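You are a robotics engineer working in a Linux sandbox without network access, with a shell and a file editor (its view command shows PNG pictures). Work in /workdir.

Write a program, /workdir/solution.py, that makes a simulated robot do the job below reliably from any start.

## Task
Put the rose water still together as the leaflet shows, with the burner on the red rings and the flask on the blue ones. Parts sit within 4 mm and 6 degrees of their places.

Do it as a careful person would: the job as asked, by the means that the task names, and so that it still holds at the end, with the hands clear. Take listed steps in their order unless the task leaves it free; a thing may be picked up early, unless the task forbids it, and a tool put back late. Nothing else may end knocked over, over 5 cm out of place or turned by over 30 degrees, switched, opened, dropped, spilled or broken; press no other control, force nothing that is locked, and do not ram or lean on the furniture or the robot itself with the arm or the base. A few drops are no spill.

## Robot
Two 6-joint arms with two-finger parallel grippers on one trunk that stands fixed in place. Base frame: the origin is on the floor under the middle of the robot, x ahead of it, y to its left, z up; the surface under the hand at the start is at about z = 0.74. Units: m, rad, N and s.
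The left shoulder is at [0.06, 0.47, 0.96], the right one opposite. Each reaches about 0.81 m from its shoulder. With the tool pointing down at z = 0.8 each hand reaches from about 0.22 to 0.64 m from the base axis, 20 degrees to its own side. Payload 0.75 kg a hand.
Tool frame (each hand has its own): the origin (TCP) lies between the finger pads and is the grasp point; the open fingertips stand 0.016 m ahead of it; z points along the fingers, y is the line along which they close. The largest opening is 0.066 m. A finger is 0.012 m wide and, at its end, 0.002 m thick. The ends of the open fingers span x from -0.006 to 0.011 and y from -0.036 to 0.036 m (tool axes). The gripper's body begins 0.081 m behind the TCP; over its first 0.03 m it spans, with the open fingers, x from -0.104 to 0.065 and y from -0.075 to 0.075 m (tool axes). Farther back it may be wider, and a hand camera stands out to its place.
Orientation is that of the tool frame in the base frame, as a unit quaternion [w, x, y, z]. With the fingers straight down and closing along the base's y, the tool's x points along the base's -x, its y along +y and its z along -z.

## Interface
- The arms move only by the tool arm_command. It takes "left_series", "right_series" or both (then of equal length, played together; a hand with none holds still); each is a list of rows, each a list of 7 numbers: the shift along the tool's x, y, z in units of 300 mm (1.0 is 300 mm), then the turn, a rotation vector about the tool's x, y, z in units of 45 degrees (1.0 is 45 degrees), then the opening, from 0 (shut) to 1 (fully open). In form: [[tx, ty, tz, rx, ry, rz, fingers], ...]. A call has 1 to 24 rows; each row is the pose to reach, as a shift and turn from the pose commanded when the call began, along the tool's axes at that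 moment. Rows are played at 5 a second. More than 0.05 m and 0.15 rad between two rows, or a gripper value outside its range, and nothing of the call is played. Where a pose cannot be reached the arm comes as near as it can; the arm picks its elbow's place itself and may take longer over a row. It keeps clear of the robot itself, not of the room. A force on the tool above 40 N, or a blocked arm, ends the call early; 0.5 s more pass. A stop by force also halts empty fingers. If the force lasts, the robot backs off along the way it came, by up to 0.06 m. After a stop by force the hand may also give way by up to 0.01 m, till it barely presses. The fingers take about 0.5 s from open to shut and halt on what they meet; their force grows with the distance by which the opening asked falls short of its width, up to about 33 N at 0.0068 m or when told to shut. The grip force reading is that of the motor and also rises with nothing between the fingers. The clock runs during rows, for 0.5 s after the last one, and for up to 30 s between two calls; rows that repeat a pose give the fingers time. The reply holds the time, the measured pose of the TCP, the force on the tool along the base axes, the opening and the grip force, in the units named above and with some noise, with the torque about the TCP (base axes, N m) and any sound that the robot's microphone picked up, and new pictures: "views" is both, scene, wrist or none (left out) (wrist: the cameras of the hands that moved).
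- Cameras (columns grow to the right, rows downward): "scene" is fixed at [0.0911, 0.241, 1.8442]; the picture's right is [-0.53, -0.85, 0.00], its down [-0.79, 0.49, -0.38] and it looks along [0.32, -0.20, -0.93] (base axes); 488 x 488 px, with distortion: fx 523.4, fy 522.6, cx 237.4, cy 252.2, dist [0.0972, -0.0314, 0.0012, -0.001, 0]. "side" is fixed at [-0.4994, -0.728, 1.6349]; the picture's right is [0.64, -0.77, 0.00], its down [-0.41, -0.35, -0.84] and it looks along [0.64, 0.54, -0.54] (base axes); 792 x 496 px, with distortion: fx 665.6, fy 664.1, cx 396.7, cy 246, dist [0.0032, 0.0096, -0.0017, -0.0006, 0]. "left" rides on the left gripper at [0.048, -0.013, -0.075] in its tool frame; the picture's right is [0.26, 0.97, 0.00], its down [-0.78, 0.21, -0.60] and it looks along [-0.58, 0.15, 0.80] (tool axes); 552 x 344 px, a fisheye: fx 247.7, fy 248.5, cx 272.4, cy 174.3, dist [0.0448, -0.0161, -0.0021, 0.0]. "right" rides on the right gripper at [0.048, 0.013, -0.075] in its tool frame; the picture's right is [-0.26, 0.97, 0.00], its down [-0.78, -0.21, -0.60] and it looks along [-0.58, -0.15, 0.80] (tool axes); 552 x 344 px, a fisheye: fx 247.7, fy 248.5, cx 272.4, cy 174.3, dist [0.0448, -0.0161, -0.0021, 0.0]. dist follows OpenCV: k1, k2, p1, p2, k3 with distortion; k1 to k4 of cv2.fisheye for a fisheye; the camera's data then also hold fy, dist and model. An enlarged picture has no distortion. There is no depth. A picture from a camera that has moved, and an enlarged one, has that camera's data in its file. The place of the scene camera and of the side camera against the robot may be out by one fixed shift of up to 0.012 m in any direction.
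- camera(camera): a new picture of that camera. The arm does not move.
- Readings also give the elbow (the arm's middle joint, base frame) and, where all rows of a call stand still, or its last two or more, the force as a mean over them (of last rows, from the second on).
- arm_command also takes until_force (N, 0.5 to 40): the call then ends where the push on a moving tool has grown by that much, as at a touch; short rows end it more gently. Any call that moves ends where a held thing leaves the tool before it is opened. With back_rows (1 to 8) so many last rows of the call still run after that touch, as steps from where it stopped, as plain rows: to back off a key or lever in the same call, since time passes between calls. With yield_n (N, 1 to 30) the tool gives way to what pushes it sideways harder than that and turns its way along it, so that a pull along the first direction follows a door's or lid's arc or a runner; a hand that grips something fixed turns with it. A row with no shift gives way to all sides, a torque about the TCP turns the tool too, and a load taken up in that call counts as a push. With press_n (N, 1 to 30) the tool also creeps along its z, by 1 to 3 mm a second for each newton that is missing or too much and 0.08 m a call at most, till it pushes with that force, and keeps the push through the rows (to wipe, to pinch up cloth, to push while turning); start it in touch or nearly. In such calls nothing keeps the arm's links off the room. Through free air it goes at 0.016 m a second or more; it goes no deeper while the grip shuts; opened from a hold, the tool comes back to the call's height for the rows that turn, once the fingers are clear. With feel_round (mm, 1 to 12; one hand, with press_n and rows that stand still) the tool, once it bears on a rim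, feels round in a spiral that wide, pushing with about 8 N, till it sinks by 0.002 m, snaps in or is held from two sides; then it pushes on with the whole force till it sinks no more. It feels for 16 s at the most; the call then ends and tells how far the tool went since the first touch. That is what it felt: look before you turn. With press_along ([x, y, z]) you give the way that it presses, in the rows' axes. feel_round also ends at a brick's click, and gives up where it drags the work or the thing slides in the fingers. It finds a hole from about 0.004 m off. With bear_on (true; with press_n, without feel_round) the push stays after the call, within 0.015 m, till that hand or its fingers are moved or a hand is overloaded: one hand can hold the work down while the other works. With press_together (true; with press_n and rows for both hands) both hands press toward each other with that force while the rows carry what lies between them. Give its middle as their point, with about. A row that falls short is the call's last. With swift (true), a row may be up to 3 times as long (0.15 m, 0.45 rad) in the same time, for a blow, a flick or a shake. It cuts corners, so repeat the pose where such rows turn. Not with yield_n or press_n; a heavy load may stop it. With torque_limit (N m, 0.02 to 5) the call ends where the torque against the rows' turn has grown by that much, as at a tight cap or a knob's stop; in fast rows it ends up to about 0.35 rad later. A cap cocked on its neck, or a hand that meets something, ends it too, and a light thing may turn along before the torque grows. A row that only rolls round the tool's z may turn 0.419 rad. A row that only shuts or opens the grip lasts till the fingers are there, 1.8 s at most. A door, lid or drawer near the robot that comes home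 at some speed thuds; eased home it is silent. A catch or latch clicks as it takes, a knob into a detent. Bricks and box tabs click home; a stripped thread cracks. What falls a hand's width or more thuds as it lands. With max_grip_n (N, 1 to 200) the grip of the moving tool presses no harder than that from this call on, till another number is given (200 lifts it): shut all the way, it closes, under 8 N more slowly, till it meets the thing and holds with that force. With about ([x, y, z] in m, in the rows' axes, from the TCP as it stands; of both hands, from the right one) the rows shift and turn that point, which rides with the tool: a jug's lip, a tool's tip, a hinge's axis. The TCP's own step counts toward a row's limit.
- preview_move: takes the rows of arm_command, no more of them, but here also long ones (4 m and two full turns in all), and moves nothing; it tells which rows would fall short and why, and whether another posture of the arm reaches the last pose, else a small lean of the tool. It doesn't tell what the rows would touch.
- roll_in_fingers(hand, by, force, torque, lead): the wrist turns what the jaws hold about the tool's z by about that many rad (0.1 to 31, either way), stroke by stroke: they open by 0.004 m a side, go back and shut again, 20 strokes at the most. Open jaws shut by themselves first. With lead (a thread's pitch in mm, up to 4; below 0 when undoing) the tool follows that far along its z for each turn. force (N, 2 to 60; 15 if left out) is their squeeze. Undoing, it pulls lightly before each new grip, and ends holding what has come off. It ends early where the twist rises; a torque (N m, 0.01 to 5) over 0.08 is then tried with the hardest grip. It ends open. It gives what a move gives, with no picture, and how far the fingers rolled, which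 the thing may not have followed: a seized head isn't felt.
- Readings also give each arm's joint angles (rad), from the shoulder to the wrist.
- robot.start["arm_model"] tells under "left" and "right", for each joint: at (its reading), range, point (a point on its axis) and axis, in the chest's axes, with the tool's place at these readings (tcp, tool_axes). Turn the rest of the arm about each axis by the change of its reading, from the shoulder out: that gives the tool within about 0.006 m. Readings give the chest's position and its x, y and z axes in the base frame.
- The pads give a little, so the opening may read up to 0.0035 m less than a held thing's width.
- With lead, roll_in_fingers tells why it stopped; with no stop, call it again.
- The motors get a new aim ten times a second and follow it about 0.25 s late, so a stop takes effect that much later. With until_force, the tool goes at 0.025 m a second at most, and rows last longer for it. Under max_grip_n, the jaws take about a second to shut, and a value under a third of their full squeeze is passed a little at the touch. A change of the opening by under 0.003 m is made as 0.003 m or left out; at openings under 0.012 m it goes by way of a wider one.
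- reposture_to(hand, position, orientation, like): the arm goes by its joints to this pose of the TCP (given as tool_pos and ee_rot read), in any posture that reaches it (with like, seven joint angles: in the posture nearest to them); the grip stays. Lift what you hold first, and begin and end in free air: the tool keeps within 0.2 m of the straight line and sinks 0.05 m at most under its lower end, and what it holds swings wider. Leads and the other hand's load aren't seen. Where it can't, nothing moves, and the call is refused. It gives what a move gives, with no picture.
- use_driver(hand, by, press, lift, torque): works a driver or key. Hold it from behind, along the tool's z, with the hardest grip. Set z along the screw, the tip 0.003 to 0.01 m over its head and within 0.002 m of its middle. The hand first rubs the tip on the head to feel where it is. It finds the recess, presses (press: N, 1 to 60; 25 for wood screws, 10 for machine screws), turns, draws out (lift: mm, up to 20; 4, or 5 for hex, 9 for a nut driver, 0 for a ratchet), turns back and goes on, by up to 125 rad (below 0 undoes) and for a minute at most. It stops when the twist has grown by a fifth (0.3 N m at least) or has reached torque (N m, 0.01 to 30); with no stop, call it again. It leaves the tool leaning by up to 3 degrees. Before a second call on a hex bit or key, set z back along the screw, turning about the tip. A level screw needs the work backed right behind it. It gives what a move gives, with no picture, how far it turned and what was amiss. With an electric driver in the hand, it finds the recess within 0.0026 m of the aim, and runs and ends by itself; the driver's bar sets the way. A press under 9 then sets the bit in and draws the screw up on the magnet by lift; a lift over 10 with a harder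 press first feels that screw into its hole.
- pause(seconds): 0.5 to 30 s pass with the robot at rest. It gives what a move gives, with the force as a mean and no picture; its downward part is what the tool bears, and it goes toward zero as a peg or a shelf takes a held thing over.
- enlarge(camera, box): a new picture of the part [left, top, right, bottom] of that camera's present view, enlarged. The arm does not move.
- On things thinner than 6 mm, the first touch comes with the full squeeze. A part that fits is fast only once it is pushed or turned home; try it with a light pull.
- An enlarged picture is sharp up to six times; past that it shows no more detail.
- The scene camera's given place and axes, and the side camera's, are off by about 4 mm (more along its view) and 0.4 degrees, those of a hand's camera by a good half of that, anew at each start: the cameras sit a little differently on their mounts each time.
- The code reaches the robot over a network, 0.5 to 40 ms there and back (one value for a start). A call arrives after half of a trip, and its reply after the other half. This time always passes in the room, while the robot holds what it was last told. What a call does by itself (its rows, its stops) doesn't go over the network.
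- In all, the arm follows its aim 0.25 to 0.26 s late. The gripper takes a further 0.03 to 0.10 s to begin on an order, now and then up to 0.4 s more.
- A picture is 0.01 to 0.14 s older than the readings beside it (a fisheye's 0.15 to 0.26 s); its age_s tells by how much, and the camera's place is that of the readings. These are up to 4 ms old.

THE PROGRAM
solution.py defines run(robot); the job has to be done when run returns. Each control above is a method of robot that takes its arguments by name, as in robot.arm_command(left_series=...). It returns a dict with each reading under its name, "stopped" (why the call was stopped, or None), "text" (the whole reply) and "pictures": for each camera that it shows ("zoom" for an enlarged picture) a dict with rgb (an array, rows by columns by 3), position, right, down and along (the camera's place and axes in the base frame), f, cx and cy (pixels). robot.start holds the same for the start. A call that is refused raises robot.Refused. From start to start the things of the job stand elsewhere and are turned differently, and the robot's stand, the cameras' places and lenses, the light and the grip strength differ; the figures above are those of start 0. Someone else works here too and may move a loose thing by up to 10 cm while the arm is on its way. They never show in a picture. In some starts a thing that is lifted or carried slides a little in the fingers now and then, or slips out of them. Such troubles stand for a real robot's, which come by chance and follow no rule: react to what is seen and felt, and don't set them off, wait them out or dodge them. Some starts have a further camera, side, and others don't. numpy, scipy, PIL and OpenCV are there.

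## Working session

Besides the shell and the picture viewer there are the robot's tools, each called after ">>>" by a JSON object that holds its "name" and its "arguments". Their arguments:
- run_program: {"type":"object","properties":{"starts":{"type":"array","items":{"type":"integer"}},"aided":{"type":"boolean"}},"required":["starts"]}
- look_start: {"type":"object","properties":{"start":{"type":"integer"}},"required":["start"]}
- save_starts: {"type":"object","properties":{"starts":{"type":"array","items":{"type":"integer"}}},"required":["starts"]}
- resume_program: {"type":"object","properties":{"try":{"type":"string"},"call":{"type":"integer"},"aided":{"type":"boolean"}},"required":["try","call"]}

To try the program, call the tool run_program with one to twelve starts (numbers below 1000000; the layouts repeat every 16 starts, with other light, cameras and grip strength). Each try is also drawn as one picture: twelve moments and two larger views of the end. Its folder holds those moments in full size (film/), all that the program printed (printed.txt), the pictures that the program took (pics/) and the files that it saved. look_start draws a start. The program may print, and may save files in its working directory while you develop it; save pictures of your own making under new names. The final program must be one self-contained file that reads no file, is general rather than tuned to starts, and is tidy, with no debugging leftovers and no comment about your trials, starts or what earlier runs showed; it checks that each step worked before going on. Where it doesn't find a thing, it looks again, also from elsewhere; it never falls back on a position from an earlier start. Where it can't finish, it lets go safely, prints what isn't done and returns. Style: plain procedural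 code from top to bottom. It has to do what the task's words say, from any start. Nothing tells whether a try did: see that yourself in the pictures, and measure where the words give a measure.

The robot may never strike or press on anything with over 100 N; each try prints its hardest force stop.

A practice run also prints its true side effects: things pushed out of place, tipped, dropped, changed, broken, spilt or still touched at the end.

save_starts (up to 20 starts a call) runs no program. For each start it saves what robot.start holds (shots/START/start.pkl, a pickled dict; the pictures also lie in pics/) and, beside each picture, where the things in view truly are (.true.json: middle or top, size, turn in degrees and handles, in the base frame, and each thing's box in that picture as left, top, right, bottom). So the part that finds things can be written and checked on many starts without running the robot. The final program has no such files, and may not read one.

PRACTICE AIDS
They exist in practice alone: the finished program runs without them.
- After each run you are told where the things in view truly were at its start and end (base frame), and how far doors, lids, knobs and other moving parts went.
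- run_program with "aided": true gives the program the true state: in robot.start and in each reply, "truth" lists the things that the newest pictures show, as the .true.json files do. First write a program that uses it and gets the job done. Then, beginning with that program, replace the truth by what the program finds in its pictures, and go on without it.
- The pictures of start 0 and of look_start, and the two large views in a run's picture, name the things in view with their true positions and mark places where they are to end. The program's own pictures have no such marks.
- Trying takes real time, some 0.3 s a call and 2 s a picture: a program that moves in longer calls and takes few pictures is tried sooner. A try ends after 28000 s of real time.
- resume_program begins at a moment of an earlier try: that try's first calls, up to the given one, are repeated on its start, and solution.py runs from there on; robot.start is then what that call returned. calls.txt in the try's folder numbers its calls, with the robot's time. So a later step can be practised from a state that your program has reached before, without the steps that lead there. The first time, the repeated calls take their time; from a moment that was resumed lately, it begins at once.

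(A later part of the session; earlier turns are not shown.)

```bash
cd /workdir && cat src/00_head.py src/10_solid.py src/15_dist.py src/20_shapes.py
```

```text
"""Puts the rose water still together in the order of its leaflet.

Every part has a shape model.  The models' edges are fitted to the pictures, and one Kalman
filter keeps the poses of the parts, the cameras and the hands.  Each part is then picked,
lined up over its seat by sight, set down and checked before the next one is begun.
Lengths are in metres, except in the shape tables, which are in millimetres.
"""
import cv2
import numpy as np
from scipy.spatial import ConvexHull
from scipy.spatial.transform import Rotation

MM = 0.001
DEG = np.pi / 180
UP = np.array([0.0, 0.0, 1.0])
TABLE = 0.74
HANDS = ("left", "right")


# ---------------------------------------------------------------- poses (4 x 4 matrices)

def norm(v):
    return np.sqrt(np.sum(np.square(v), axis=-1))


def unit(v):
    return v / np.maximum(norm(v), 1e-12)[..., None]


def turn(vector):
    return cv2.Rodrigues(np.asarray(vector, float))[0]


def turn_vector(rotation):
    return Rotation.from_matrix(rotation).as_rotvec()


def about(axis, angle):
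    """Rotation matrices about the x (0), y (1) or z (2) axis, for one angle or many."""
    i, j = (axis + 1) % 3, (axis + 2) % 3
    out = np.zeros(np.shape(angle) + (3, 3))
    out[..., axis, axis] = 1
    out[..., i, i] = out[..., j, j] = np.cos(angle)
    out[..., j, i] = np.sin(angle)
    out[..., i, j] = -out[..., j, i]
    return out


def angle_between(a, b):
    return np.arccos(np.clip(np.sum(a * b, axis=-1), -1, 1))


def swing(a, b):
    """The shortest rotation that takes the direction a to the direction b."""
    return turn(unit(np.cross(a, b) + [1e-10, 0, 0]) * angle_between(a, b))


def wrap(angle):
    return (angle + np.pi) % (2 * np.pi) - np.pi


def pose(position=(0, 0, 0), rotation=np.eye(3)):
    many = np.broadcast_shapes(np.shape(position)[:-1], np.shape(rotation)[:-2])
    out = np.zeros(many + (4, 4))
    out[..., :3, :3], out[..., :3, 3], out[..., 3, 3] = rotation, position, 1
    return out


def inverse(t):
    back = np.swapaxes(t[..., :3, :3], -1, -2)
    return pose(-(back @ t[..., :3, 3:])[..., 0], back)


def apply(t, points):
    moved = points @ np.swapaxes(t[..., :3, :3], -1, -2)
    return moved + (t[..., None, :3, 3] if np.ndim(points) > 1 else t[..., :3, 3])


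def shifted(t, shift):
    return pose(t[..., :3, 3] + shift, t[..., :3, :3])


def nudged(t, step):
    return pose(t[:3, 3] + step[:3], turn(step[3:]) @ t[:3, :3])


def difference(a, b):
    """The step for which nudged(b, step) is a."""
    return np.r_[a[:3, 3] - b[:3, 3], turn_vector(a[:3, :3] @ b[:3, :3].T)]


def heading(v):
    return np.arctan2(v[..., 1], v[..., 0])


# ---------------------------------------------------------------- solids and their edges
# A cone row is: foot (3), axis (3), length, foot radius, head radius, faces outward.
# A crease row is: point (3), tangent (3), the normals of its two faces (6), length, convex.

def lathe(profile, at=(0, 0, 0)):
    """A solid of revolution; the profile (radius, height) runs out, up, in and down."""
    points, at = np.array(profile, float) * MM, np.array(at) * MM
    steps = np.roll(points, -1, axis=0) - points
    normals = unit(np.c_[steps[:, 1], -steps[:, 0]])
    cones, creases = [], []
    for i, ((r, z), (dr, dz)) in enumerate(zip(points, steps)):
        if r > 0 or dr > 0:
            axis = UP if dz >= 0 else -UP
            cones.append([*(at + z * UP), *axis, max(abs(dz), 1e-5), r, r + dr, dz > 1e-4])
        if r > 0:
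            count = int(16 + 1700 * r)
            angles = (np.arange(count) + 0.37 * i) * 2 * np.pi / count
            out = np.c_[np.cos(angles), np.sin(angles), np.zeros(count)]
            faces = [out * n[0] + UP * n[1] for n in (normals[i - 1], normals[i])]
            facts = [2 * np.pi * r / count, normals[i - 1] @ steps[i] < 0]
            creases.append(np.hstack([at + r * out + z * UP, np.cross(UP, out), *faces,
                                      np.tile(facts, (count, 1))]))
    return {"cones": cones, "creases": creases, "lathes": [(at, points)]}


def tube(path, radius):
    path, r = np.array(path, float) * MM, radius * MM
    cones = [[*a, *unit(b - a), norm(b - a), r, r, 1] for a, b in zip(path, path[1:])]
    return {"cones": cones, "rods": cones}


def block(corners, spacing=8):
    """The convex hull of some corners."""
    hull = ConvexHull(np.array(corners, float) * MM)
    creases = []
    for i, neighbours in enumerate(hull.neighbors):
        for k, j in enumerate(neighbours):
            first, second = hull.equations[[i, j], :3]
            if j > i and first @ second < 0.999:
                a, b = hull.points[np.delete(hull.simplices[i], k)]
                count = int(norm(b - a) / (spacing * MM)) + 1
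                along = (np.arange(count)[:, None] + 0.5) / count
                facts = np.r_[unit(b - a), first, second, norm(b - a) / count, 1]
                creases.append(np.hstack([a + along * (b - a), np.tile(facts, (count, 1))]))
    return {"creases": creases, "blocks": [np.unique(hull.equations.round(7), axis=0)]}


def box(xs, ys, zs):
    return block([(x, y, z) for x in xs for y in ys for z in zs])


def solid(*pieces):
    out = {key: [item for piece in pieces for item in piece.get(key, [])]
           for key in ("cones", "rods", "creases", "lathes", "blocks")}
    out["cones"], out["rods"] = (np.reshape(out[key], (-1, 10)) for key in ("cones", "rods"))
    out["creases"] = np.vstack(out["creases"] + [np.zeros((0, 14))])
    rods = out["rods"]
    out["balls"] = np.vstack([np.c_[out["creases"][:, :3], np.zeros(len(out["creases"]))]]
                             + [np.c_[rods[:, :3] + part * rods[:, 3:6] * rods[:, 6:7], rods[:, 7]]
                                for part in (0, 0.33, 0.67, 1)])
    points, radii = out["balls"][:, :3], out["balls"][:, 3]
    out["middle"] = (points.min(axis=0) + points.max(axis=0)) / 2
    out["radius"] = np.max(norm(points - out["middle"]) + radii)
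    return out


def hides(shape, points, eye):
    """Which of the points the solid hides from the eye (all in the solid's frame)."""
    hidden = np.zeros(len(points), bool)
    rays = eye - points
    along = np.clip(np.sum((shape["middle"] - points) * rays, axis=1) / norm(rays) ** 2, 0, 1)
    near = np.flatnonzero(norm(points + along[:, None] * rays - shape["middle"]) < shape["radius"])
    if not len(near):
        return hidden
    points, rays, cones = points[near], rays[near], shape["cones"]
    if len(cones):
        foot, axis, length = cones[:, :3], cones[:, 3:6], cones[:, 6]
        slope = (cones[:, 8] - cones[:, 7]) / length
        z, dz = points @ axis.T - np.sum(foot * axis, axis=1), rays @ axis.T
        r, dr = cones[:, 7] + slope * z, slope * dz
        a = np.sum(rays * rays, axis=1)[:, None] - dz * dz - dr * dr + 1e-18
        b = np.sum(points * rays, axis=1)[:, None] - rays @ foot.T - z * dz - r * dr
        c = (np.sum(points * points, axis=1)[:, None] - 2 * points @ foot.T
             + np.sum(foot * foot, axis=1) - z * z - r * r)
        i, j = np.nonzero(b * b > a * c)
        a, b, c, z, dz = (m[i, j] for m in (a, b, c, z, dz))
        for sign in (-1, 1):
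            t = (sign * np.sqrt(b * b - a * c) - b) / a
            height = z + t * dz
            hidden[near[i[(t > 0) & (t < 1) & (height >= 0) & (height <= length[j])]]] = True
    for planes in shape["blocks"]:
        rate = rays @ planes[:, :3].T + 1e-15
        t = -(points @ planes[:, :3].T + planes[:, 3]) / rate
        enters = np.where(rate < 0, t, 0).max(axis=1, initial=0)
        hidden[near] |= enters < np.where(rate > 0, t, 1).min(axis=1, initial=1)
    return hidden


def edges(shape, eye):
    """Points, tangents and weights of the solid's edges that an eye in its frame can see."""
    rows = shape["creases"]
    first, second = rows[:, 6:9], rows[:, 9:12]
    front = [np.sum(n * (eye - rows[:, :3]), axis=1) > 0 for n in (first, second)]
    sharpness = np.clip(1.6 * (0.85 - np.sum(first * second, axis=1)), 0, 0.6)
    weight = np.where(front[0] & front[1], sharpness, (front[0] != front[1]) * rows[:, 13])
    keep = weight > 0.1
    found = [(rows[keep, :3], rows[keep, 3:6], unit(first[keep] + second[keep]),
              weight[keep] * np.minimum(rows[keep, 12], 3 * MM))]

    cones = shape["cones"][shape["cones"][:, 9] > 0]
    foot, axis, length, radius = cones[:, :3], cones[:, 3:6], cones[:, 6:7], cones[:, 7:8]
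    flare = cones[:, 8:9] - radius
    height = np.sum((eye - foot) * axis, axis=1, keepdims=True)
    toward = eye - foot - height * axis
    cosine = (radius + height * flare / length) / np.maximum(norm(toward), 1e-9)[:, None]
    slant = np.hypot(length, flare)[:, 0]
    counts = np.ceil(slant / (2.5 * MM)).astype(int) * (np.abs(cosine[:, 0]) < 1)
    i = np.repeat(np.arange(len(cones)), counts)
    part = ((np.arange(len(i)) - (np.cumsum(counts) - counts)[i] + 0.5) / counts[i])[:, None]
    toward = unit(toward[i])
    across = np.cross(axis[i], toward) * np.sqrt(1 - cosine[i] ** 2)
    for out in (toward * cosine[i] + across, toward * cosine[i] - across):
        line = axis[i] * length[i] + out * flare[i]
        found.append((foot[i] + out * radius[i] + part * line, unit(line),
                      unit(out * length[i] - axis[i] * flare[i]), slant[i] / counts[i]))

    points, tangents, normals, weights = (np.concatenate(column) for column in zip(*found))
    seen = ~hides(shape, points + 0.12 * MM * normals, eye)
    return points[seen], tangents[seen], weights[seen] / (2.5 * MM)


def distance(shape, points):
    """How far the points (in the solid's frame) lie outside the solid."""
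    out = np.ones(len(points))
    for at, profile in shape["lathes"]:
        r = norm(points[:, :2] - at[:2])[:, None] - profile[:, 0]
        z = (points[:, 2] - at[2])[:, None] - profile[:, 1]
        dr, dz = (np.roll(profile, -1, axis=0) - profile).T
        part = np.clip((r * dr + z * dz) / (dr * dr + dz * dz), 0, 1)
        gap = np.sqrt(np.min((r - part * dr) ** 2 + (z - part * dz) ** 2, axis=1))
        inside = np.sum(((z < 0) != (z < dz)) & ((r * dz < z * dr) == (dz > 0)), axis=1) % 2
        out = np.minimum(out, np.where(inside, -gap, gap))
    rods = shape["rods"]
    if len(rods):
        along = points @ rods[:, 3:6].T - np.sum(rods[:, :3] * rods[:, 3:6], axis=1)
        square = (norm(points)[:, None] ** 2 - 2 * points @ rods[:, :3].T + norm(rods[:, :3]) ** 2
                  - along ** 2 + (along - np.clip(along, 0, rods[:, 6])) ** 2)
        out = np.minimum(out, np.min(np.sqrt(np.abs(square)) - rods[:, 7], axis=1))
    for planes in shape["blocks"]:
        out = np.minimum(out, np.max(points @ planes[:, :3].T + planes[:, 3], axis=1))
    return out


# ---------------------------------------------------------------- shapes (millimetres)

PROFILES = {
    "burner": [(0, 0), (23, 0), (24, 1), (24, 19), (22, 22), (9.5, 27), (9.5, 34), (7.5, 34), (6, 32), (6, 20), (0, 20)],
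    "wick": [(0, 0), (5.2, 0), (5.9, 0.8), (5.9, 11), (10, 11), (10, 14), (6.8, 14), (6.8, 24), (3.2, 24), (3.2, 28.5), (2, 31), (0, 31)],
    "stove": [(38, 0), (41, 0), (41, 66), (38, 66)],
    "boiler": [(0, 0), (35, 0), (36, 1), (36, 7), (42, 7), (47, 14), (49, 23), (47, 32), (38, 43), (27.5, 50), (27.5, 64), (26, 64), (25, 62), (25, 50), (45, 25), (34, 4), (0, 4)],
    "column": [(21, 0), (23.5, 0), (23.5, 8), (27.5, 8), (27.5, 53), (26.5, 53), (25.3, 51), (25.3, 11), (21, 11)],
    "basket": [(0, 0), (24.5, 0), (24.5, 28), (23, 28), (23, 22), (3, 22), (3, 42), (6, 42), (6, 53), (5, 54), (0, 54)],
    "dome": [(0, 0), (24.5, 0), (24.5, 8), (27, 8), (29, 16), (28, 24), (21, 33), (8, 45), (8, 58), (6, 58), (5, 56), (5, 45), (0, 45)],
    "flask": [(0, 0), (20, 0), (20, 32), (9, 41), (9, 50), (6.5, 50), (6.5, 30), (0, 30)],
    "funnel": [(3, 0), (5, 0), (5, 12), (8.5, 12), (8.5, 15), (18.6, 27), (18.6, 34), (17, 34), (17, 27), (3, 13)],
    "tripod foot": [(37, 0), (42, 0), (42, 4), (37, 4)],
    "tripod": [(31, 84), (42, 84), (42, 90), (31, 90)],
    "bucket": [(4, 0), (30, 0), (30, 6), (36, 6), (36, 67.5), (36.6, 68), (36.6, 70), (34, 70), (34, 8), (7, 8), (4, 5)],
    "coil foot": [(0, 0), (3, 0), (3.7, 0.8), (3.7, 16), (12.5, 16), (12.5, 19), (3, 19), (3, 78), (0, 78)],
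    "coil": [(0, 79), (4, 79), (8.5, 83), (8.5, 102), (7, 102), (5, 100), (5, 88), (0, 88)],
    "thermometer": [(0, 0), (2.4, 0), (2.4, 16), (15, 16), (15, 28), (0, 28)],
    "pipe": [(0, 37), (4.3, 37), (4.3, 49), (7.5, 49), (7.5, 52), (7, 52), (7, 89), (5, 89), (3, 87), (3, 70), (0, 70)],
    "pipe foot": [(0, 0), (4.3, 0), (4.3, 12), (7.5, 12), (7.5, 15), (0, 15)],
    "red inner": [(25, 16), (28, 16), (28, 21), (25, 21)],
    "red outer": [(42, 16), (46, 16), (46, 22), (42, 22)],
    "blue inner": [(21, 16), (24, 16), (24, 21), (21, 21)],
    "blue outer": [(43, 16), (47, 16), (47, 22), (43, 22)],
}
HELIX = ([(27.7 * np.cos(a), 27.7 * np.sin(a), 24 + 8 * a / (2 * np.pi))
          for a in np.linspace(0, 12 * np.pi, 6 * 14 + 1)] + [(24, 9, 73), (12, 8, 75), (0, 0, 78)])
NECK = [(-67, 0, 57), (-20, 0, 76.5), (50, 0, 59), (62, 0, 52), (67, 0, 40), (67, 0, 15)]
LEGS = [(39 * np.cos(a), 39 * np.sin(a)) for a in np.array([90, 210, 330]) * DEG]


def turned(name, x=0):
    return lathe(PROFILES[name], (x, 0, 0))


def shapes():
    out = {name: solid(turned(name)) for name in (
        "burner", "wick", "stove", "boiler", "column", "basket", "dome", "flask", "funnel",
        "bucket", "thermometer")}
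    out["tripod"] = solid(turned("tripod"), turned("tripod foot"),
                          *[tube([(x, y, 4), (x, y, 84)], 2.5) for x, y in LEGS])
    out["coil"] = solid(turned("coil"), turned("coil foot"), tube(HELIX, 3.2))
    out["pipe"] = solid(turned("pipe", -67), turned("pipe foot", 67), tube(NECK, 5))
    out["base"] = solid(box((-133, 123), (-62, 62), (0, 16)), turned("red inner", -67),
                        turned("red outer", -67), turned("blue inner", 67), turned("blue outer", 67))
    return out


SHAPES = shapes()
```

```bash
cd /workdir && cat src/25_arm.py src/30_vision.py src/35_space.py
```

```text
# ---------------------------------------------------------------- the arms' geometry
# Joint angles are kept as six numbers, with the left arm's turned to the right arm's sense.

SHOULDER = {"left": np.array([0.06, 0.47, 0.96]), "right": np.array([0.06, -0.47, 0.96])}
SENSE = {"left": np.array([-1, 1, 1, -1, 1, -1]), "right": np.ones(6)}
UPPER_ARM, UPPER_ARM_BEND, FOREARM, HAND_LENGTH = 0.30585, 0.19595, 0.3, 0.1997
WIDEST = 0.066
JOINT_LOW = np.array([-2.2, -1.2, 0.45, -1.9, 0.3, -2.85])
JOINT_HIGH = np.array([2.2, 1.13, 2.95, 1.9, 2.1, 2.85])


def links(hand, q):
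    """The six joints' points and axes, and the tool's pose."""
    waist = about(2, q[..., 0])
    upper = waist @ about(1, q[..., 1] + UPPER_ARM_BEND)
    fore = waist @ about(1, q[..., 1] + q[..., 2]) @ about(2, q[..., 3])
    tool = fore @ about(1, q[..., 4]) @ about(2, q[..., 5])
    elbow = SHOULDER[hand] + UPPER_ARM * upper[..., 2]
    wrist = elbow + FOREARM * fore[..., 2]
    shoulder = np.broadcast_to(SHOULDER[hand], elbow.shape)
    points = np.stack([shoulder, shoulder, elbow, wrist, wrist, wrist], axis=-2)
    axes = np.stack([waist[..., 2], waist[..., 1], waist[..., 1], fore[..., 2], fore[..., 1],
                     tool[..., 2]], axis=-2)
    return points, axes, pose(wrist + HAND_LENGTH * tool[..., 2], tool)


def tool_at(hand, q):
    return links(hand, q)[2]


def jacobian(hand, q):
    points, axes, tool = links(hand, q)
    return np.vstack([np.cross(axes, tool[:3, 3] - points).T, axes.T])


def joints_for(hand, t):
    """Joint angles for tool poses; the arm comes out stretched where one is too far."""
    wrist = t[..., :3, 3] - HAND_LENGTH * t[..., :3, 2] - SHOULDER[hand]
    far = np.clip(norm(wrist), 0.05, UPPER_ARM + FOREARM - 1e-5)
    waist = heading(wrist)
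    shoulder = (np.arctan2(norm(wrist[..., :2]), wrist[..., 2]) - UPPER_ARM_BEND
                - np.arccos((UPPER_ARM ** 2 + far ** 2 - FOREARM ** 2) / (2 * UPPER_ARM * far)))
    elbow = (np.pi + UPPER_ARM_BEND
             - np.arccos((UPPER_ARM ** 2 + FOREARM ** 2 - far ** 2) / (2 * UPPER_ARM * FOREARM)))
    m = about(1, -shoulder - elbow) @ about(2, -waist) @ t[..., :3, :3]
    return np.stack([waist, shoulder, elbow, np.arctan2(m[..., 1, 2], m[..., 0, 2]),
                     np.arccos(np.clip(m[..., 2, 2], -1, 1)),
                     np.arctan2(m[..., 2, 1], -m[..., 2, 0])], axis=-1)


def leeway(hand, t):
    """How far (rad) the joints stay inside their easy range at these tool poses."""
    q = joints_for(hand, t)
    return np.minimum(q - JOINT_LOW, JOINT_HIGH - q).min(axis=-1)


def hand_balls(opening):
    """Balls (x, y, z, radius in the tool's frame) that fill the fingers and the gripper."""
    balls = []
    for z, low, high, inset, r, count in (
            (15, -5, 10, 0, 1.3, 4), (10, -6, 10, 0, 2.1, 4), (4, -8, 11, 0, 3.3, 3),
            (-4, -11, 12, 0.5, 4.7, 3), (-14, -15, 13, 2, 6.2, 3), (-26, -19, 15, 3.5, 8, 3),
            (-40, -24, 18, 5, 10, 3), (-56, -31, 25, 7, 11, 3), (-70, -31, 25, 7, 11, 3)):
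        balls += [(x, side * (opening / 2 / MM + inset + r), z, r)
                  for x in np.linspace(low + r, high - r, count) for side in (-1, 1)]
    balls += [(x, y, -92, 19) for x in (-21, 11) for y in (-60, -30, 0, 30, 60)]
    balls += [(x, y, -86, 15) for x in (32, 52) for y in (-13, 13)]
    balls += [(-88, 0, -116, 33), (-50, 0, -120, 22), (-8, 0, -125, 36), (0, 0, -160, 36),
              (0, 0, -200, 38)]
    return np.array(balls) * MM


# ---------------------------------------------------------------- what is known of the room
# world["pose"][name] is a frame's pose in world["parent"][name] (None: the robot's base).
# world["cov"] is the joint covariance of all frames, six numbers (shift, turn) for each.

def set_frame(world, name, t, spread, parent=None):
    """Enters a frame anew; spread is (shift, turn), or six standard deviations."""
    if name not in world["slot"]:
        world["slot"][name] = len(world["cov"]) + np.arange(6)
        world["cov"] = np.pad(world["cov"], (0, 6))
    slot = world["slot"][name]
    world["pose"][name], world["parent"][name] = t, parent
    world["cov"][slot, :] = world["cov"][:, slot] = 0
    loosen(world, name, spread)


def loosen(world, name, spread):
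    slot = world["slot"][name]
    world["cov"][slot, slot] += np.repeat(spread, 6 // len(spread)) ** 2


def lineage(world, name):
    return [name] + lineage(world, world["parent"][name]) if name else []


def where(world, name):
    return where(world, world["parent"][name]) @ world["pose"][name] if name else np.eye(4)


def middle(world, name):
    return apply(where(world, name), SHAPES[name]["middle"])


def snapshot(world):
    return {key: world[key].copy() for key in ("pose", "parent", "slot", "cov")}


# ---------------------------------------------------------------- pictures

def project(lens, points):
    """Pixel coordinates of points given in the camera's frame."""
    xy, depth = points[..., :2], points[..., 2:]
    if lens.get("model") == "fisheye":
        angle = np.arctan2(norm(xy)[..., None], depth)
        xy = unit(xy) * angle * np.polyval([*lens["dist"][::-1], 1], np.minimum(angle, 1.5) ** 2)
    else:
        xy = xy / np.maximum(depth, 1e-3)
        if lens.get("model"):
            k1, k2, p1, p2, k3 = lens["dist"]
            r2 = np.minimum(norm(xy)[..., None] ** 2, 1.0)
            xy = (xy * (np.polyval([k3, k2, k1, 1], r2) + 2 * (xy @ [p2, p1])[..., None])
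                  + r2 * [p2, p1])
    return xy * [lens["f"], lens.get("fy", lens["f"])] + [lens["cx"] - 0.5, lens["cy"] - 0.5]


def camera_pose(picture):
    return pose(picture["position"], Rotation.from_matrix(
        np.column_stack([picture[key] for key in ("right", "down", "along")])).as_matrix())


def view_of(picture, camera):
    """A picture made ready for fitting; dark tones are stretched so that their edges count."""
    tone = cv2.GaussianBlur(np.sqrt(np.float32(picture["rgb"]) + 12), (0, 0), 0.7)
    grain = np.median(norm(tone[::4, 2::4] - tone[::4, :-2:4])) / 2
    return {**picture, "eye": camera + " eye", "tone": tone, "faint": max(0.1, 3 * float(grain))}


def edge_maps(view, level):
    """How clearly an edge runs at each of eight slopes, in a picture halved level times."""
    maps = view.setdefault("maps", [])
    if not maps:
        gx, gy = (cv2.Sobel(view["tone"], -1, dx, 1 - dx, scale=1 / 8) for dx in (1, 0))
        xx, xy, yy = (cv2.GaussianBlur(cv2.transform(m, np.ones((1, 3))), (0, 0), 0.7)
                      for m in (gx * gx, gx * gy, gy * gy))
        size = np.hypot(xx - yy, 2 * xy) + 1e-9
        clear = size / (xx + yy + (2 * view["faint"]) ** 2)
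        angles = np.arange(8) * np.pi / 4
        agree = cv2.transform(cv2.merge([(xx - yy) / size, 2 * xy / size]),
                              np.c_[np.cos(angles), np.sin(angles)])
        maps.append(clear[..., None] * (np.square(np.square(np.maximum(agree, 0))) - 3 / 16))
    while len(maps) <= level:
        maps.append(cv2.pyrDown(cv2.dilate(maps[-1], np.ones((3, 3)))))
    return maps[level]


def outline(world, view, name, margin=-3):
    """The edges of a thing in a view: room points, pixels, normals, weights and pixel rates."""
    eye, t = where(world, view["eye"]), where(world, name)
    points, tangents, weights = edges(SHAPES[name], apply(inverse(t), eye[:3, 3]))
    points, tangents = apply(t, points), tangents @ t[:3, :3].T
    local = apply(inverse(eye), points)
    pixels = project(view, local)
    size = np.array(view["rgb"].shape[1::-1])
    keep = np.all((pixels > -margin) & (pixels < size - 1 + margin), axis=1)
    keep &= (local[:, 2] > 0.5 * norm(local)) & (local[:, 2] > 0.02)
    lifted = points + unit(eye[:3, 3] - points) * 1.5 * MM
    for other in world["pose"]:
        if other in SHAPES and other != name and keep.any():
            back = inverse(where(world, other))
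            keep[keep] = ~hides(SHAPES[other], apply(back, lifted[keep]), apply(back, eye[:3, 3]))
    points, tangents, local, pixels = points[keep], tangents[keep], local[keep], pixels[keep]
    rates = np.stack([project(view, local + 1e-6 * row) - pixels for row in eye[:3, :3]], 2) / 1e-6
    along = (rates @ tangents[..., None])[..., 0]
    shown = np.minimum(1, norm(along) * norm(local) / view["f"])
    return {"view": view, "name": name, "points": points, "pixels": pixels, "rates": rates,
            "normals": unit(along)[:, ::-1] * [1, -1], "weights": weights[keep] * shown}


def pixel_rates(world, line):
    """How the pixels of an outline move with each of the filter's numbers."""
    out = np.zeros((len(line["points"]), 2, len(world["cov"])))
    for sign, start in ((1, line["name"]), (-1, line["view"]["eye"])):
        for name in lineage(world, start):
            axes = where(world, world["parent"][name])[:3, :3]
            lever = line["points"] - where(world, name)[:3, 3]
            both = [line["rates"] @ axes, np.cross(lever[:, None], line["rates"]) @ axes]
            out[:, :, world["slot"][name]] += sign * np.concatenate(both, axis=2)
    return out


def crossings(line, reach):
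    """The picture's edges along each normal of an outline: their offsets and strengths."""
    steps = np.arange(-reach - 2, reach + 3)
    normals = line["normals"][:, None]
    colours = 0
    for aside in (-2, -1, 0, 1, 2):
        at = line["pixels"][:, None] + steps[:, None] * normals + aside * normals[..., ::-1] * [1, -1]
        colours += cv2.remap(line["view"]["tone"], np.float32(at), None, cv2.INTER_LINEAR,
                             borderMode=cv2.BORDER_REPLICATE) / 5
    slope = norm(colours[:, 2:] - colours[:, :-2]) / 2 + 1e-6
    before, here, after = slope[:, :-2], slope[:, 1:-1], slope[:, 2:]
    peak = (here > before) & (here >= after)
    offsets = steps[2:-2] + peak * (after - before) / np.maximum(4 * here - 2 * (before + after), 1e-6)
    strength = here ** 2 / (here ** 2 + line["view"]["faint"] ** 2)
    return offsets, peak * strength * np.sqrt(here / cv2.dilate(here, np.ones((1, 7))))


def agreement(line):
    """For each point of an outline, how well an edge of the picture lies on it (0 to 1)."""
    if not len(line["points"]):
        return np.zeros(0)
    offsets, strength = crossings(line, 3)
    return np.max(strength * np.exp(-0.5 * offsets ** 2), axis=1)


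def covariance_root(world):
    values, vectors = np.linalg.eigh(world["cov"])
    keep = values > 1e-13
    return vectors[:, keep] * np.sqrt(values[keep])


def correct(world, before, step):
    for name, t in before.items():
        world["pose"][name] = nudged(t, step[world["slot"][name]])


def outlines(world, views, names, margin=-3):
    lines = [outline(world, view, name, margin) for view in views for name in names]
    return [line for line in lines if line["weights"].sum() > 3]


def search(world, views, names, root):
    """Tries many corrections that the covariance allows, coarse to fine; gives the best."""
    lines = outlines(world, views, names)
    if not lines:
        return np.zeros(root.shape[1])
    chance = np.random.default_rng(0)
    shares = np.array([np.sqrt(line["weights"].sum()) for line in lines])
    probes = []
    for line, share in zip(lines, shares / shares.sum()):
        marks = (np.arange(int(300 * share) + 1) + 0.5) / (int(300 * share) + 1)
        i = np.searchsorted(np.cumsum(line["weights"]), marks * line["weights"].sum())
        slopes = np.round(heading(line["normals"][i]) * 8 / np.pi).astype(int) % 8
        probes.append((line["view"], line["pixels"][i], slopes, pixel_rates(world, line)[i] @ root))
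    rates = np.concatenate([probe[3] for probe in probes])
    gains, ways = np.linalg.eigh(np.tensordot(rates, rates, ((0, 1), (0, 1))) / len(rates))
    ways, gains = ways[:, gains > 0.1], np.sqrt(gains[gains > 0.1])
    best = np.zeros((1, len(gains)))
    if not len(gains) or gains.max() < 1.2:
        return ways @ best[0]
    top = int(np.clip(np.log2(gains.max() / 3), 0, 4))
    for stage, level in enumerate([top, top] + list(np.repeat(np.arange(top, -1, -1), 2))):
        spread = 1 / np.hypot(1.5, gains / (0.8 * 2 ** level)) if stage else 1.2
        tries = np.repeat(best, (1200 if stage else 5000) // len(best), axis=0)
        tries = np.vstack([best, tries + spread * chance.standard_normal(tries.shape)])
        score = -0.003 * np.sum(tries ** 2, axis=1)
        for view, pixels, slopes, rate in probes:
            maps = edge_maps(view, level)
            at = (np.float32(rate @ ways) @ np.float32(tries.T) + np.float32(pixels[..., None]))
            at = (at / 2 ** int(level) + 0.5).astype(np.int32)
            rows, columns = at[:, 1].clip(0, maps.shape[0] - 1), at[:, 0].clip(0, maps.shape[1] - 1)
            score += maps[rows, columns, slopes[:, None]].sum(axis=0) / len(rates)
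        order = np.argsort(-score)[:300]
        spots = tries[order] * gains / 2 ** level
        crowded = np.tril(norm(spots[:, None] - spots) < 1.5, -1).any(axis=1)
        best = tries[order[~crowded][:16]]
    return ways @ best[0]


def fit(world, views, names, wide=True):
    """Moves the filter's frames until the named things lie on their edges in the views."""
    before, root = dict(world["pose"]), covariance_root(world)
    state = search(world, views, names, root) if wide else np.zeros(root.shape[1])
    information = np.eye(len(state))
    for widths in ((2.5, 2.5, 2, 1.5), (1.5, 1.2, 1, 1), (0.8, 0.8, 0.8)):
        correct(world, before, root @ state)
        lines = outlines(world, views, names)
        if not lines:
            break
        rates = np.vstack([np.sum(pixel_rates(world, line) * line["normals"][..., None], axis=1)
                           for line in lines]) @ root
        offsets, strength = (np.vstack(m) for m in zip(*[crossings(line, 6) for line in lines]))
        offsets = offsets + (rates @ state)[:, None]
        trust = np.concatenate([line["weights"] * min(0.5, 40 / line["weights"].sum())
                                / (0.4 ** 2 + (0.12 * MM * norm(line["rates"][:, 0])) ** 2)
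                                for line in lines])
        for width in widths:
            match = strength * np.exp(-0.5 * ((offsets - (rates @ state)[:, None]) / width) ** 2)
            total = match.sum(axis=1) + 1e-12
            weighted = rates.T * (trust * total / (total + 0.15))
            information = np.eye(len(state)) + weighted @ rates
            state = np.linalg.solve(information, weighted @ (np.sum(match * offsets, axis=1) / total))
    correct(world, before, root @ state)
    world["cov"] = root @ np.linalg.solve(information, root.T)


def match_of(world, views, names):
    """The share of the things' edges that the views confirm, and how much edge is in sight."""
    lines = outlines(world, views, names)
    amount = sum(line["weights"].sum() for line in lines)
    return sum(agreement(line) @ line["weights"] for line in lines) / max(amount, 1), amount


def clearance(world, points, radii, names):
    """The least gap, up to 3 cm, between each set of balls and the table or the named things."""
    radii = np.broadcast_to(radii, points.shape[:-1])
    gaps = np.minimum(points[..., 2] - radii - TABLE, 0.03)
    for name in names:
        near = norm(points - middle(world, name)) - radii - SHAPES[name]["radius"] < gaps
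        if near.any():
            local = apply(inverse(where(world, name)), points[near])
            gaps[near] = np.minimum(gaps[near], distance(SHAPES[name], local) - radii[near])
    return gaps.min(axis=-1)
```

```bash
cd /workdir && cat dev/kin0.py dev/lg.py dev/vz.py dev/e5.py dev/t4.py dev/t3.py
```

```text
import numpy as np, time, pickle, os
from scipy.spatial.transform import Rotation as Rot
np.set_printoptions(precision=4,suppress=True,linewidth=200)
SH={'left':np.array([.06,.47,.96]),'right':np.array([.06,-.47,.96])}
SG={'left':-1,'right':1}
def Rz(a): c,s=np.cos(a),np.sin(a); return np.array([[c,-s,0],[s,c,0],[0,0,1.]])
def Ry(a): c,s=np.cos(a),np.sin(a); return np.array([[c,0,s],[0,1.,0],[-s,0,c]])
def Rx(a): c,s=np.cos(a),np.sin(a); return np.array([[1.,0,0],[0,c,-s],[0,s,c]])
L1=np.hypot(.3,.05955); A1=np.arctan2(.05955,.3); L2=.3; L3=.1997
def fk(h,q):
    s=SG[h]
    B=Rz(s*q[0]); e=SH[h]+B@Ry(q[1]+A1)@[0,0,L1]
    F=B@Ry(q[1]+q[3]); w=e+F[:,2]*L2
    R=F@Rz(s*q[4])@Ry(q[5])@Rz(s*q[6])
    return w+R[:,2]*L3,R
def ik(h,p,R,flip=False):
    s=SG[h]; w=p-R[:,2]*L3-SH[h]; d=np.linalg.norm(w)
    if d>L1+L2-1e-4: return None
    a=np.arctan2(w[1],w[0]); e=np.arctan2(np.hypot(w[0],w[1]),w[2])
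    q1=e-np.arccos((L1*L1+d*d-L2*L2)/(2*L1*d))-A1
    q3=np.pi-np.arccos((L1*L1+L2*L2-d*d)/(2*L1*L2))+A1
    M=(Rz(a)@Ry(q1+q3)).T@R
    k=-1 if flip else 1
    q5=k*np.arccos(np.clip(M[2,2],-1,1)); q4=np.arctan2(k*M[1,2],k*M[0,2]); q6=np.arctan2(k*M[2,1],-k*M[2,0])
    return np.array([s*a,q1,0,q3,s*q4,q5,s*q6])
def ori(az,tilt,roll=0):
    return Rz(az)@Ry(np.pi-tilt)@Rz(roll)
def q2R(q): return Rot.from_quat(q,scalar_first=True).as_matrix()
def R2q(R): return Rot.from_matrix(R).as_quat(scalar_first=True)
def rv(R): return Rot.from_matrix(R).as_rotvec()
def ex(v): return Rot.from_rotvec(v).as_matrix()
def azim(h,p): return np.arctan2(p[1]-SH[h][1],p[0]-SH[h][0])
CMD={}; LOG=[]
def note(r,tag=None):
    d={k:v for k,v in r.items() if k!='pictures'}; d['cmd']={h:(c[0].copy(),c[1].copy(),c[2]) for h,c in CMD.items()}; d['tag']=tag
    d['pictures']=r.get('pictures',{})
    LOG.append(d); return r
def init(robot):
    for h in SH: CMD[h]=[np.array(robot.start[h+'_tool_pos']),q2R(robot.start[h+'_ee_rot']),1.]
    note(robot.start,'start')
def repo(robot,h,p,R):
    p=np.array(p,float); q=ik(h,p,R)
    r=robot.reposture_to(hand=h,position=p.tolist(),orientation=R2q(R).tolist(),like=q.tolist())
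    CMD[h][:2]=p,R
    return note(r,'repo')
def move(robot,h,p=None,R=None,g=None,step=.04,hold=1,**kw):
    p0,R0,g0=CMD[h]
    p=p0 if p is None else np.array(p,float); R=R0 if R is None else R; g=g0 if g is None else g
    d=R0.T@(p-p0); w=rv(R0.T@R)
    n=max(1,int(np.ceil(max(np.linalg.norm(d)/step,np.linalg.norm(w)/.14))))
    if n+hold>24:
        move(robot,h,(p+p0)/2,R0@ex(w/2),g,step,0); return move(robot,h,p,R,g,step,hold,**kw)
    rows=[[*(d*min(1,(i+1)/n)/.3),*(w*min(1,(i+1)/n)/(np.pi/4)),g] for i in range(n+hold)]
    r=robot.arm_command(**{h+'_series':[[float(x) for x in row] for row in rows]},**kw)
    CMD[h]=[p,R,g]
    return note(r,'move')
def show(r,h,tag=''):
    p=np.array(r[h+'_tool_pos']); R=q2R(r[h+'_ee_rot']); pf,Rf=fk(h,r[h+'_joint angles'])
    qc=ik(h,*CMD[h][:2])
    print(tag,'t',r['time'],'err',np.round((p-CMD[h][0])*1e3,1),'rot',np.round(np.degrees(rv(R@CMD[h][1].T)),2),'dq',None if qc is None else np.round((r[h+'_joint angles']-qc)[[0,1,3,4,5,6]]*1e3).astype(int),'F',r[h+'_force'],'w',r[h+'_gripper_width'],r['stopped'] or '')
def dump(): pickle.dump(LOG,open('log.pkl','wb'))
def proj(c,P):
    P=np.atleast_2d(P)-c['position']; x=P@c['right']; y=P@c['down']; z=P@c['along']
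    m=c.get('model')
    if m=='fisheye':
        r=np.hypot(x,y)+1e-12; t=np.arctan2(r,z); k=c['dist']; d=t*(1+k[0]*t**2+k[1]*t**4+k[2]*t**6+k[3]*t**8)/r; x,y=x*d,y*d
    else:
        x,y=x/z,y/z
        if m:
            k=c['dist']; r2=x*x+y*y; g=1+k[0]*r2+k[1]*r2**2+k[4]*r2**3
            x,y=x*g+2*k[2]*x*y+k[3]*(r2+2*x*x),y*g+k[2]*(r2+2*y*y)+2*k[3]*x*y
    return np.c_[c['cx']+c['f']*x,c['cy']+c.get('fy',c['f'])*y]
def zoom(robot,name,c,P,rad,tag=None,minhalf=0):
    u=proj(c,P)[0]; s=max(minhalf,c['f']*rad/np.linalg.norm(np.array(P)-c['position'])); H,W=c['rgb'].shape[:2]
    if not(0<u[0]<W and 0<u[1]<H): return None
    u=np.clip(u,s,[W-s,H-s])
    try: return note(robot.enlarge(camera=name,box=[int(round(x)) for x in (u[0]-s,u[1]-s,u[0]+s,u[1]+s)]),tag)
    except robot.Refused as e: print(e)
def park(robot):
    for h in SH:
        p=np.array([.04,-.22*SG[h],.98]); repo(robot,h,p,ori(azim(h,p),0))
import sys,pickle,cv2,numpy as np
sys.path.insert(0,'/workdir')
from mont import mont
def load(d): return pickle.load(open(d+'/log.pkl','rb'))
def pics(L,pre):
    return [(e['tag'],p) for e in L if e['tag'] and e['tag'].startswith(pre) for p in e['pictures'].values()]
def bgr(p): return np.ascontiguousarray(p['rgb'][:,:,::-1])
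import sys,glob,pickle,time,os
os.environ.setdefault('OPENBLAS_NUM_THREADS','1')
sys.path.insert(0,'/workdir'); sys.path.insert(0,'/workdir/dev')
from lg import *
for f in sorted(glob.glob('/workdir/src/*.py')): exec(compile(open(f).read(),f,'exec'))
np.set_printoptions(precision=2,suppress=True,linewidth=200)
NM={'still base':'base','spirit burner':'burner','wick holder':'wick','stove ring':'stove','copper boiler':'boiler','brass column':'column','petal basket':'basket','onion dome':'dome','blue flask':'flask','small funnel':'funnel','tripod':'tripod','cooling bucket':'bucket','cooling coil':'coil','swan neck pipe':'pipe','thermometer':'thermometer','cooler board':'cooler board','boiler board':'boiler board'}
def W0(): return {'pose':{},'parent':{},'slot':{},'cov':np.zeros((0,0))}
def draw(world,view,names,scale=2,crop=True,pad=15,size=None,gamma=.75):
    im=(255*(bgr(view)/255.)**gamma).astype(np.uint8)
    lines=outlines(world,[view],names)
    x0=y0=0
    if crop and lines:
        px=np.vstack([l['pixels'] for l in lines]); x0,y0=np.maximum(px.min(0)-pad,0).astype(int); x1,y1=(px.max(0)+pad).astype(int)
        im=im[y0:y1,x0:x1]
    if size: scale=size/max(im.shape[:2])
    im=cv2.resize(im,None,fx=scale,fy=scale,interpolation=cv2.INTER_CUBIC)
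    for l in lines:
        for p,a in zip(l['pixels'],agreement(l)):
            q=((p-[x0,y0]+.5)*scale-.5)
            cv2.circle(im,tuple((q*16).round().astype(int)),14,(0,255,0) if a>.4 else (255,0,255),-1,cv2.LINE_AA,4)
    return im
def truth_of(L):
    T={}
    for e in L[::-1]:
        for t in e.get('truth') or []: T[NM[t['name']]]=t
    return T
def put_truth(w,T,names=None):
    for k,t in T.items():
        if k in SHAPES and (names is None or k in names):
            R=about(2,t['yaw']*DEG); set_frame(w,k,pose(t['centre']-R@SHAPES[k]['middle'],R),(.0004,.0004,.0004,.003+t['tilt']*DEG,.003+t['tilt']*DEG,.006))
def rectify(view,eye,O,U,V,ur,vr,s,grid=5,gamma=.75):
    us=ur[0]+(np.arange(int((ur[1]-ur[0])*s))+.0)/s; vs=vr[1]-(np.arange(int((vr[1]-vr[0])*s))+.0)/s
    uu,vv=np.meshgrid(us,vs)
    m=np.float32(project(view,apply(inverse(eye),O+uu.reshape(-1,1)*MM*U+vv.reshape(-1,1)*MM*V))).reshape(*uu.shape,2)
    im=cv2.remap(bgr(view),m,None,cv2.INTER_CUBIC); im=(255*(im/255.)**gamma).astype(np.uint8); ov=im.copy()
    for u in range(-300,300,grid):
        x=int(round((u-ur[0])*s)); y=int(round((vr[1]-u)*s)); c=(255,255,0) if u%(2*grid) else (0,255,0)
        cv2.line(ov,(x,0),(x,9999),c,1); cv2.line(ov,(0,y),(9999,y),c,1)
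    im=cv2.addWeighted(im,.7,ov,.3,0)
    for u in range(-300,300,grid*2):
        cv2.putText(im,str(u),(int((u-ur[0])*s)-8,10),0,.38,(0,0,255)); cv2.putText(im,str(u),(0,int((vr[1]-u)*s)+3),0,.38,(0,0,255))
    return im
def side_rect(w,v,k,size=460,ur=None,vr=None):
    t=where(w,k); eye=where(w,v['eye']); U=unit(np.cross(t[:3,2],eye[:3,3]-t[:3,3]))
    B=SHAPES[k]['balls']/MM; hh=max(B[:,2].max()/2,B[:,0].max())+6; c=B[:,2].max()/2
    ur=ur or (-hh,hh); vr=vr or (c-hh,c+hh)
    im=rectify(v,eye,t[:3,3],U,t[:3,2],ur,vr,size/(ur[1]-ur[0]))
    P=outline(w,v,k)['points']; n=np.cross(U,t[:3,2]); d=P-eye[:3,3]; Q=eye[:3,3]+d*(((t[:3,3]-eye[:3,3])@n)/(d@n))[:,None]-t[:3,3]; sc=size/(ur[1]-ur[0])
    for q in Q/MM: cv2.circle(im,(int((q@U-ur[0])*sc*16),int((vr[1]-q@t[:3,2])*sc*16)),14,(255,0,255),-1,cv2.LINE_AA,4)
    cv2.putText(im,'%s el%d'%(k,90-angle_between(t[:3,2],unit(eye[:3,3]-middle(w,k)))/DEG),(30,im.shape[0]-5),0,.45,(255,255,255))
    return im
NM={'still base':'base','spirit burner':'burner','wick holder':'wick','stove ring':'stove','copper boiler':'boiler','brass column':'column','petal basket':'basket','onion dome':'dome','blue flask':'flask','small funnel':'funnel','tripod':'tripod','cooling bucket':'bucket','cooling coil':'coil','swan neck pipe':'pipe','thermometer':'thermometer'}
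def run(robot):
    init(robot); park(robot); rng=np.random.default_rng(int(robot.start['left_tool_pos'][0]*1e4))
    r=note(robot.camera(camera='scene'),'scene'); sc=r['pictures']['scene']
    T={NM[t['name']]:t for t in robot.start['truth']+r['truth'] if 'board' not in t['name']}
    for x in (.34,.6):
        for y in (-.42,-.14,.14,.42): zoom(robot,'scene',sc,[x,y,.76],.2,'tile')
    sd=robot.start['pictures']['side']
    for n,t in T.items():
        zoom(robot,'scene',sc,t['centre'],max(t['size'])*.55+.02,'scene:'+n,38)
        zoom(robot,'side',sd,t['centre'],max(t['size'])*.55+.02,'side:'+n,40)
    for h in HANDS:
        c=robot.start['pictures'][h]; mount=inverse(pose(robot.start[h+'_tool_pos'],q2R(robot.start[h+'_ee_rot'])))@camera_pose(c)
        for n in T:
            if (T[n]['centre'][1]-.1)*SG[h]>0 and n!='base': continue
            w={'pose':{},'parent':{},'slot':{},'cov':np.zeros((0,0))}
            for k,t in T.items():
                s=np.array(t['size'])*500; f,tp=t['foot_top_z']; rr=s[0] if t['tilt']<30 else np.hypot(s[0],s[2])
                SHAPES[k]=solid(lathe([(0,0),(rr,0),(rr,(tp-.74)*1e3),(0,(tp-.74)*1e3)])) if k not in('pipe','base') else solid(box((-s[0],s[0]),(-s[1],s[1]),(0,(tp-.74)*1e3)))
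                set_frame(w,k,pose([*t['centre'][:2],.74],about(2,t['yaw']*DEG)),(0,0))
            P=np.array(T[n]['centre']); N=1500
            az=rng.uniform(-np.pi,np.pi,N); tilt=rng.uniform(.5,1.05,N) if LOW else rng.uniform(0,.6,N); el=np.pi/2-tilt-.55; d=rng.uniform(.15,.22,N)+max(T[n]['size'])*.3-(0 if LOW else .02)
            R=about(2,az)@about(1,np.pi-tilt)
            if not LOW: R=R@about(2,rng.uniform(-1.5,1.5,N))
            look=R@unit(-mount[:3,3]); tp=pose(P-look*d[:,None]-R@mount[:3,3],R); B=hand_balls(.066)
            ok=(leeway(h,tp)>0)&(leeway(h,shifted(tp,UP*.08))>0)&(leeway(h,shifted(tp,UP*.16))>0)
            pts=apply(tp,B[:,:3]); ok&=(clearance(w,pts,B[:,3],list(T))>.022)&(pts[...,1].max(1)<.58)&((pts[...,2]-B[:,3]).min(1)>.78)
            ok&=~((pts[...,0]>T['pipe']['centre'][0]+.0)&(abs(pts[...,1]-.05)<.3)).any(1)&~((pts[...,1]<-.42)&(pts[...,2]<.85)).any(1)
            eyes=apply(tp,mount[:3,3]); line=eyes[:,None]+(P-[0,0,T[n]['size'][2]/3]-eyes)[:,None]*np.linspace(0,1,20)[:,None]
            vis=clearance(w,line+UP*.0,np.linspace(0,1,20)*min(.03,T[n]['size'][0]/2),[k for k in T if k!=n])
            sc_=np.where(ok,(tilt-3*d+40*np.minimum(vis,0)) if LOW else rng.uniform(0,1,N),-99); i=np.argmax(sc_)
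            if not ok[i]: continue
            p=tp[i,:3,3].copy(); hi=p+UP*np.clip(.95-p[2],0.02,.16)
            try: repo(robot,h,hi,R[i])
            except robot.Refused as e: print(str(e)[:100]); continue
            r=move(robot,h,p,hold=2); r=note(robot.camera(camera=h),h+':raw:'+n)
            for t in r['truth']:
                if t['name'] in NM: T[NM[t['name']]]=t
            zoom(robot,h,r['pictures'][h],P,max(T[n]['size'])*.6+.017,h+':zoom:'+n,46)
            move(robot,h,hi)
        park(robot)
    dump()
LOW=True
from vz import *
def setup(s):
    L=load('runs/011_start%d'%s); T=truth_of(L); w=W0(); put_truth(w,T,[k for k in T if T[k]['tilt']<40])
    for cam in ('scene','side'):
        set_frame(w,cam+' eye',camera_pose(L[0]['pictures'][cam]),(.008,.006))
        for tag,c in pics(L,cam+':'):
            k=tag.split(':')[1]
            if k in w['pose'] and k not in ('base','coil'):
                v=view_of(c,cam); loosen(w,cam+' eye',(.0003,0)); fit(w,[v],[k])
    return L,T,w
if __name__=='__main__':
  L,T,w=setup(11); out=[]
  def R_(k): return about(2,T[k]['yaw']*DEG)
  def foot(k): return np.r_[T[k]['centre'][:2],T[k]['foot_top_z'][0]]
  g=lambda t: pics(L,t)[0][1]
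  out.append(rectify(g('scene:coil'),where(w,'scene eye'),foot('coil')+UP*.072,R_('coil')[:,0],R_('coil')[:,1],(-50,50),(-50,50),4.4))
  out.append(rectify(g('scene:tripod'),where(w,'scene eye'),foot('tripod')+UP*.004,R_('tripod')[:,0],R_('tripod')[:,1],(-55,55),(-55,55),4))
  P=rectify(g('side:pipe'),where(w,'side eye'),foot('pipe'),R_('pipe')[:,0],UP,(-90,90),(-15,100),4.9)
  B=rectify(g('scene:base'),where(w,'scene eye'),foot('base')+UP*.022,R_('base')[:,0],R_('base')[:,1],(-135,135),(-70,70),3.3)
  L,T,w=setup(3)
  out.append(rectify(g('scene:coil'),where(w,'scene eye'),np.array(T['coil']['centre']),np.eye(3)[0],np.eye(3)[1],(-60,60),(-60,60),3.67))
  out.append(cv2.resize(bgr(g('right:zoom:coil')),(440,440)))
  A=mont(out,4); C=mont([P,B],2); mont([A,C],1,1,'v/a.png')
from vz import *
best={}; DATA=[]
for s in (11,8,3):
    L=load('runs/011_start%d'%s); T=truth_of(L); w=W0(); put_truth(w,T,[k for k in T if T[k]['tilt']<40])
    for cam in ('scene','side'):
        set_frame(w,cam+' eye',camera_pose(L[0]['pictures'][cam]),(.008,.006))
        for tag,c in pics(L,cam+':'):
            k=tag.split(':')[1]
            if k in w['pose']:
                v=view_of(c,cam); loosen(w,cam+' eye',(.0005,0)); fit(w,[v],[k])
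    for i,e in enumerate(L):
        if e['tag'] and ':raw:' in e['tag']:
            h,_,k=e['tag'].split(':'); c=e['pictures'][h]; r=L[i-1]
            rd=pose(r[h+'_tool_pos'],Rotation.from_quat(r[h+'_ee_rot'],scalar_first=True).as_matrix())
            w2=snapshot(w); set_frame(w2,h,rd,(.006,.05)); set_frame(w2,h+' eye',inverse(rd)@camera_pose(c),(0,0),h)
            v=view_of(c,h); names=[n for n in T if n in w['pose'] and n!='coil']; fit(w2,[v],names)
            d=difference(where(w2,h),rd); m=match_of(w2,[v],names)
            print(s,h,k,d[:3]*1e3,rd[:3,:3].T@d[3:]/DEG,'%.2f'%m[0])
            if ':zoom:' in L[i+1]['tag'] and k in w['pose']:
                v=view_of(L[i+1]['pictures']['zoom'],h); loosen(w2,h,(.001,.003)); fit(w2,[v],[k])
                best.setdefault(k,[]).append(side_rect(w2,v,k))
pickle.dump(best,open('v/best.pkl','wb'))
print({k:len(v) for k,v in best.items()})
mont([best[k][min(1,len(best[k])-1)] for k in best if k not in('base','stove')],4,1,'v/a.png')
```

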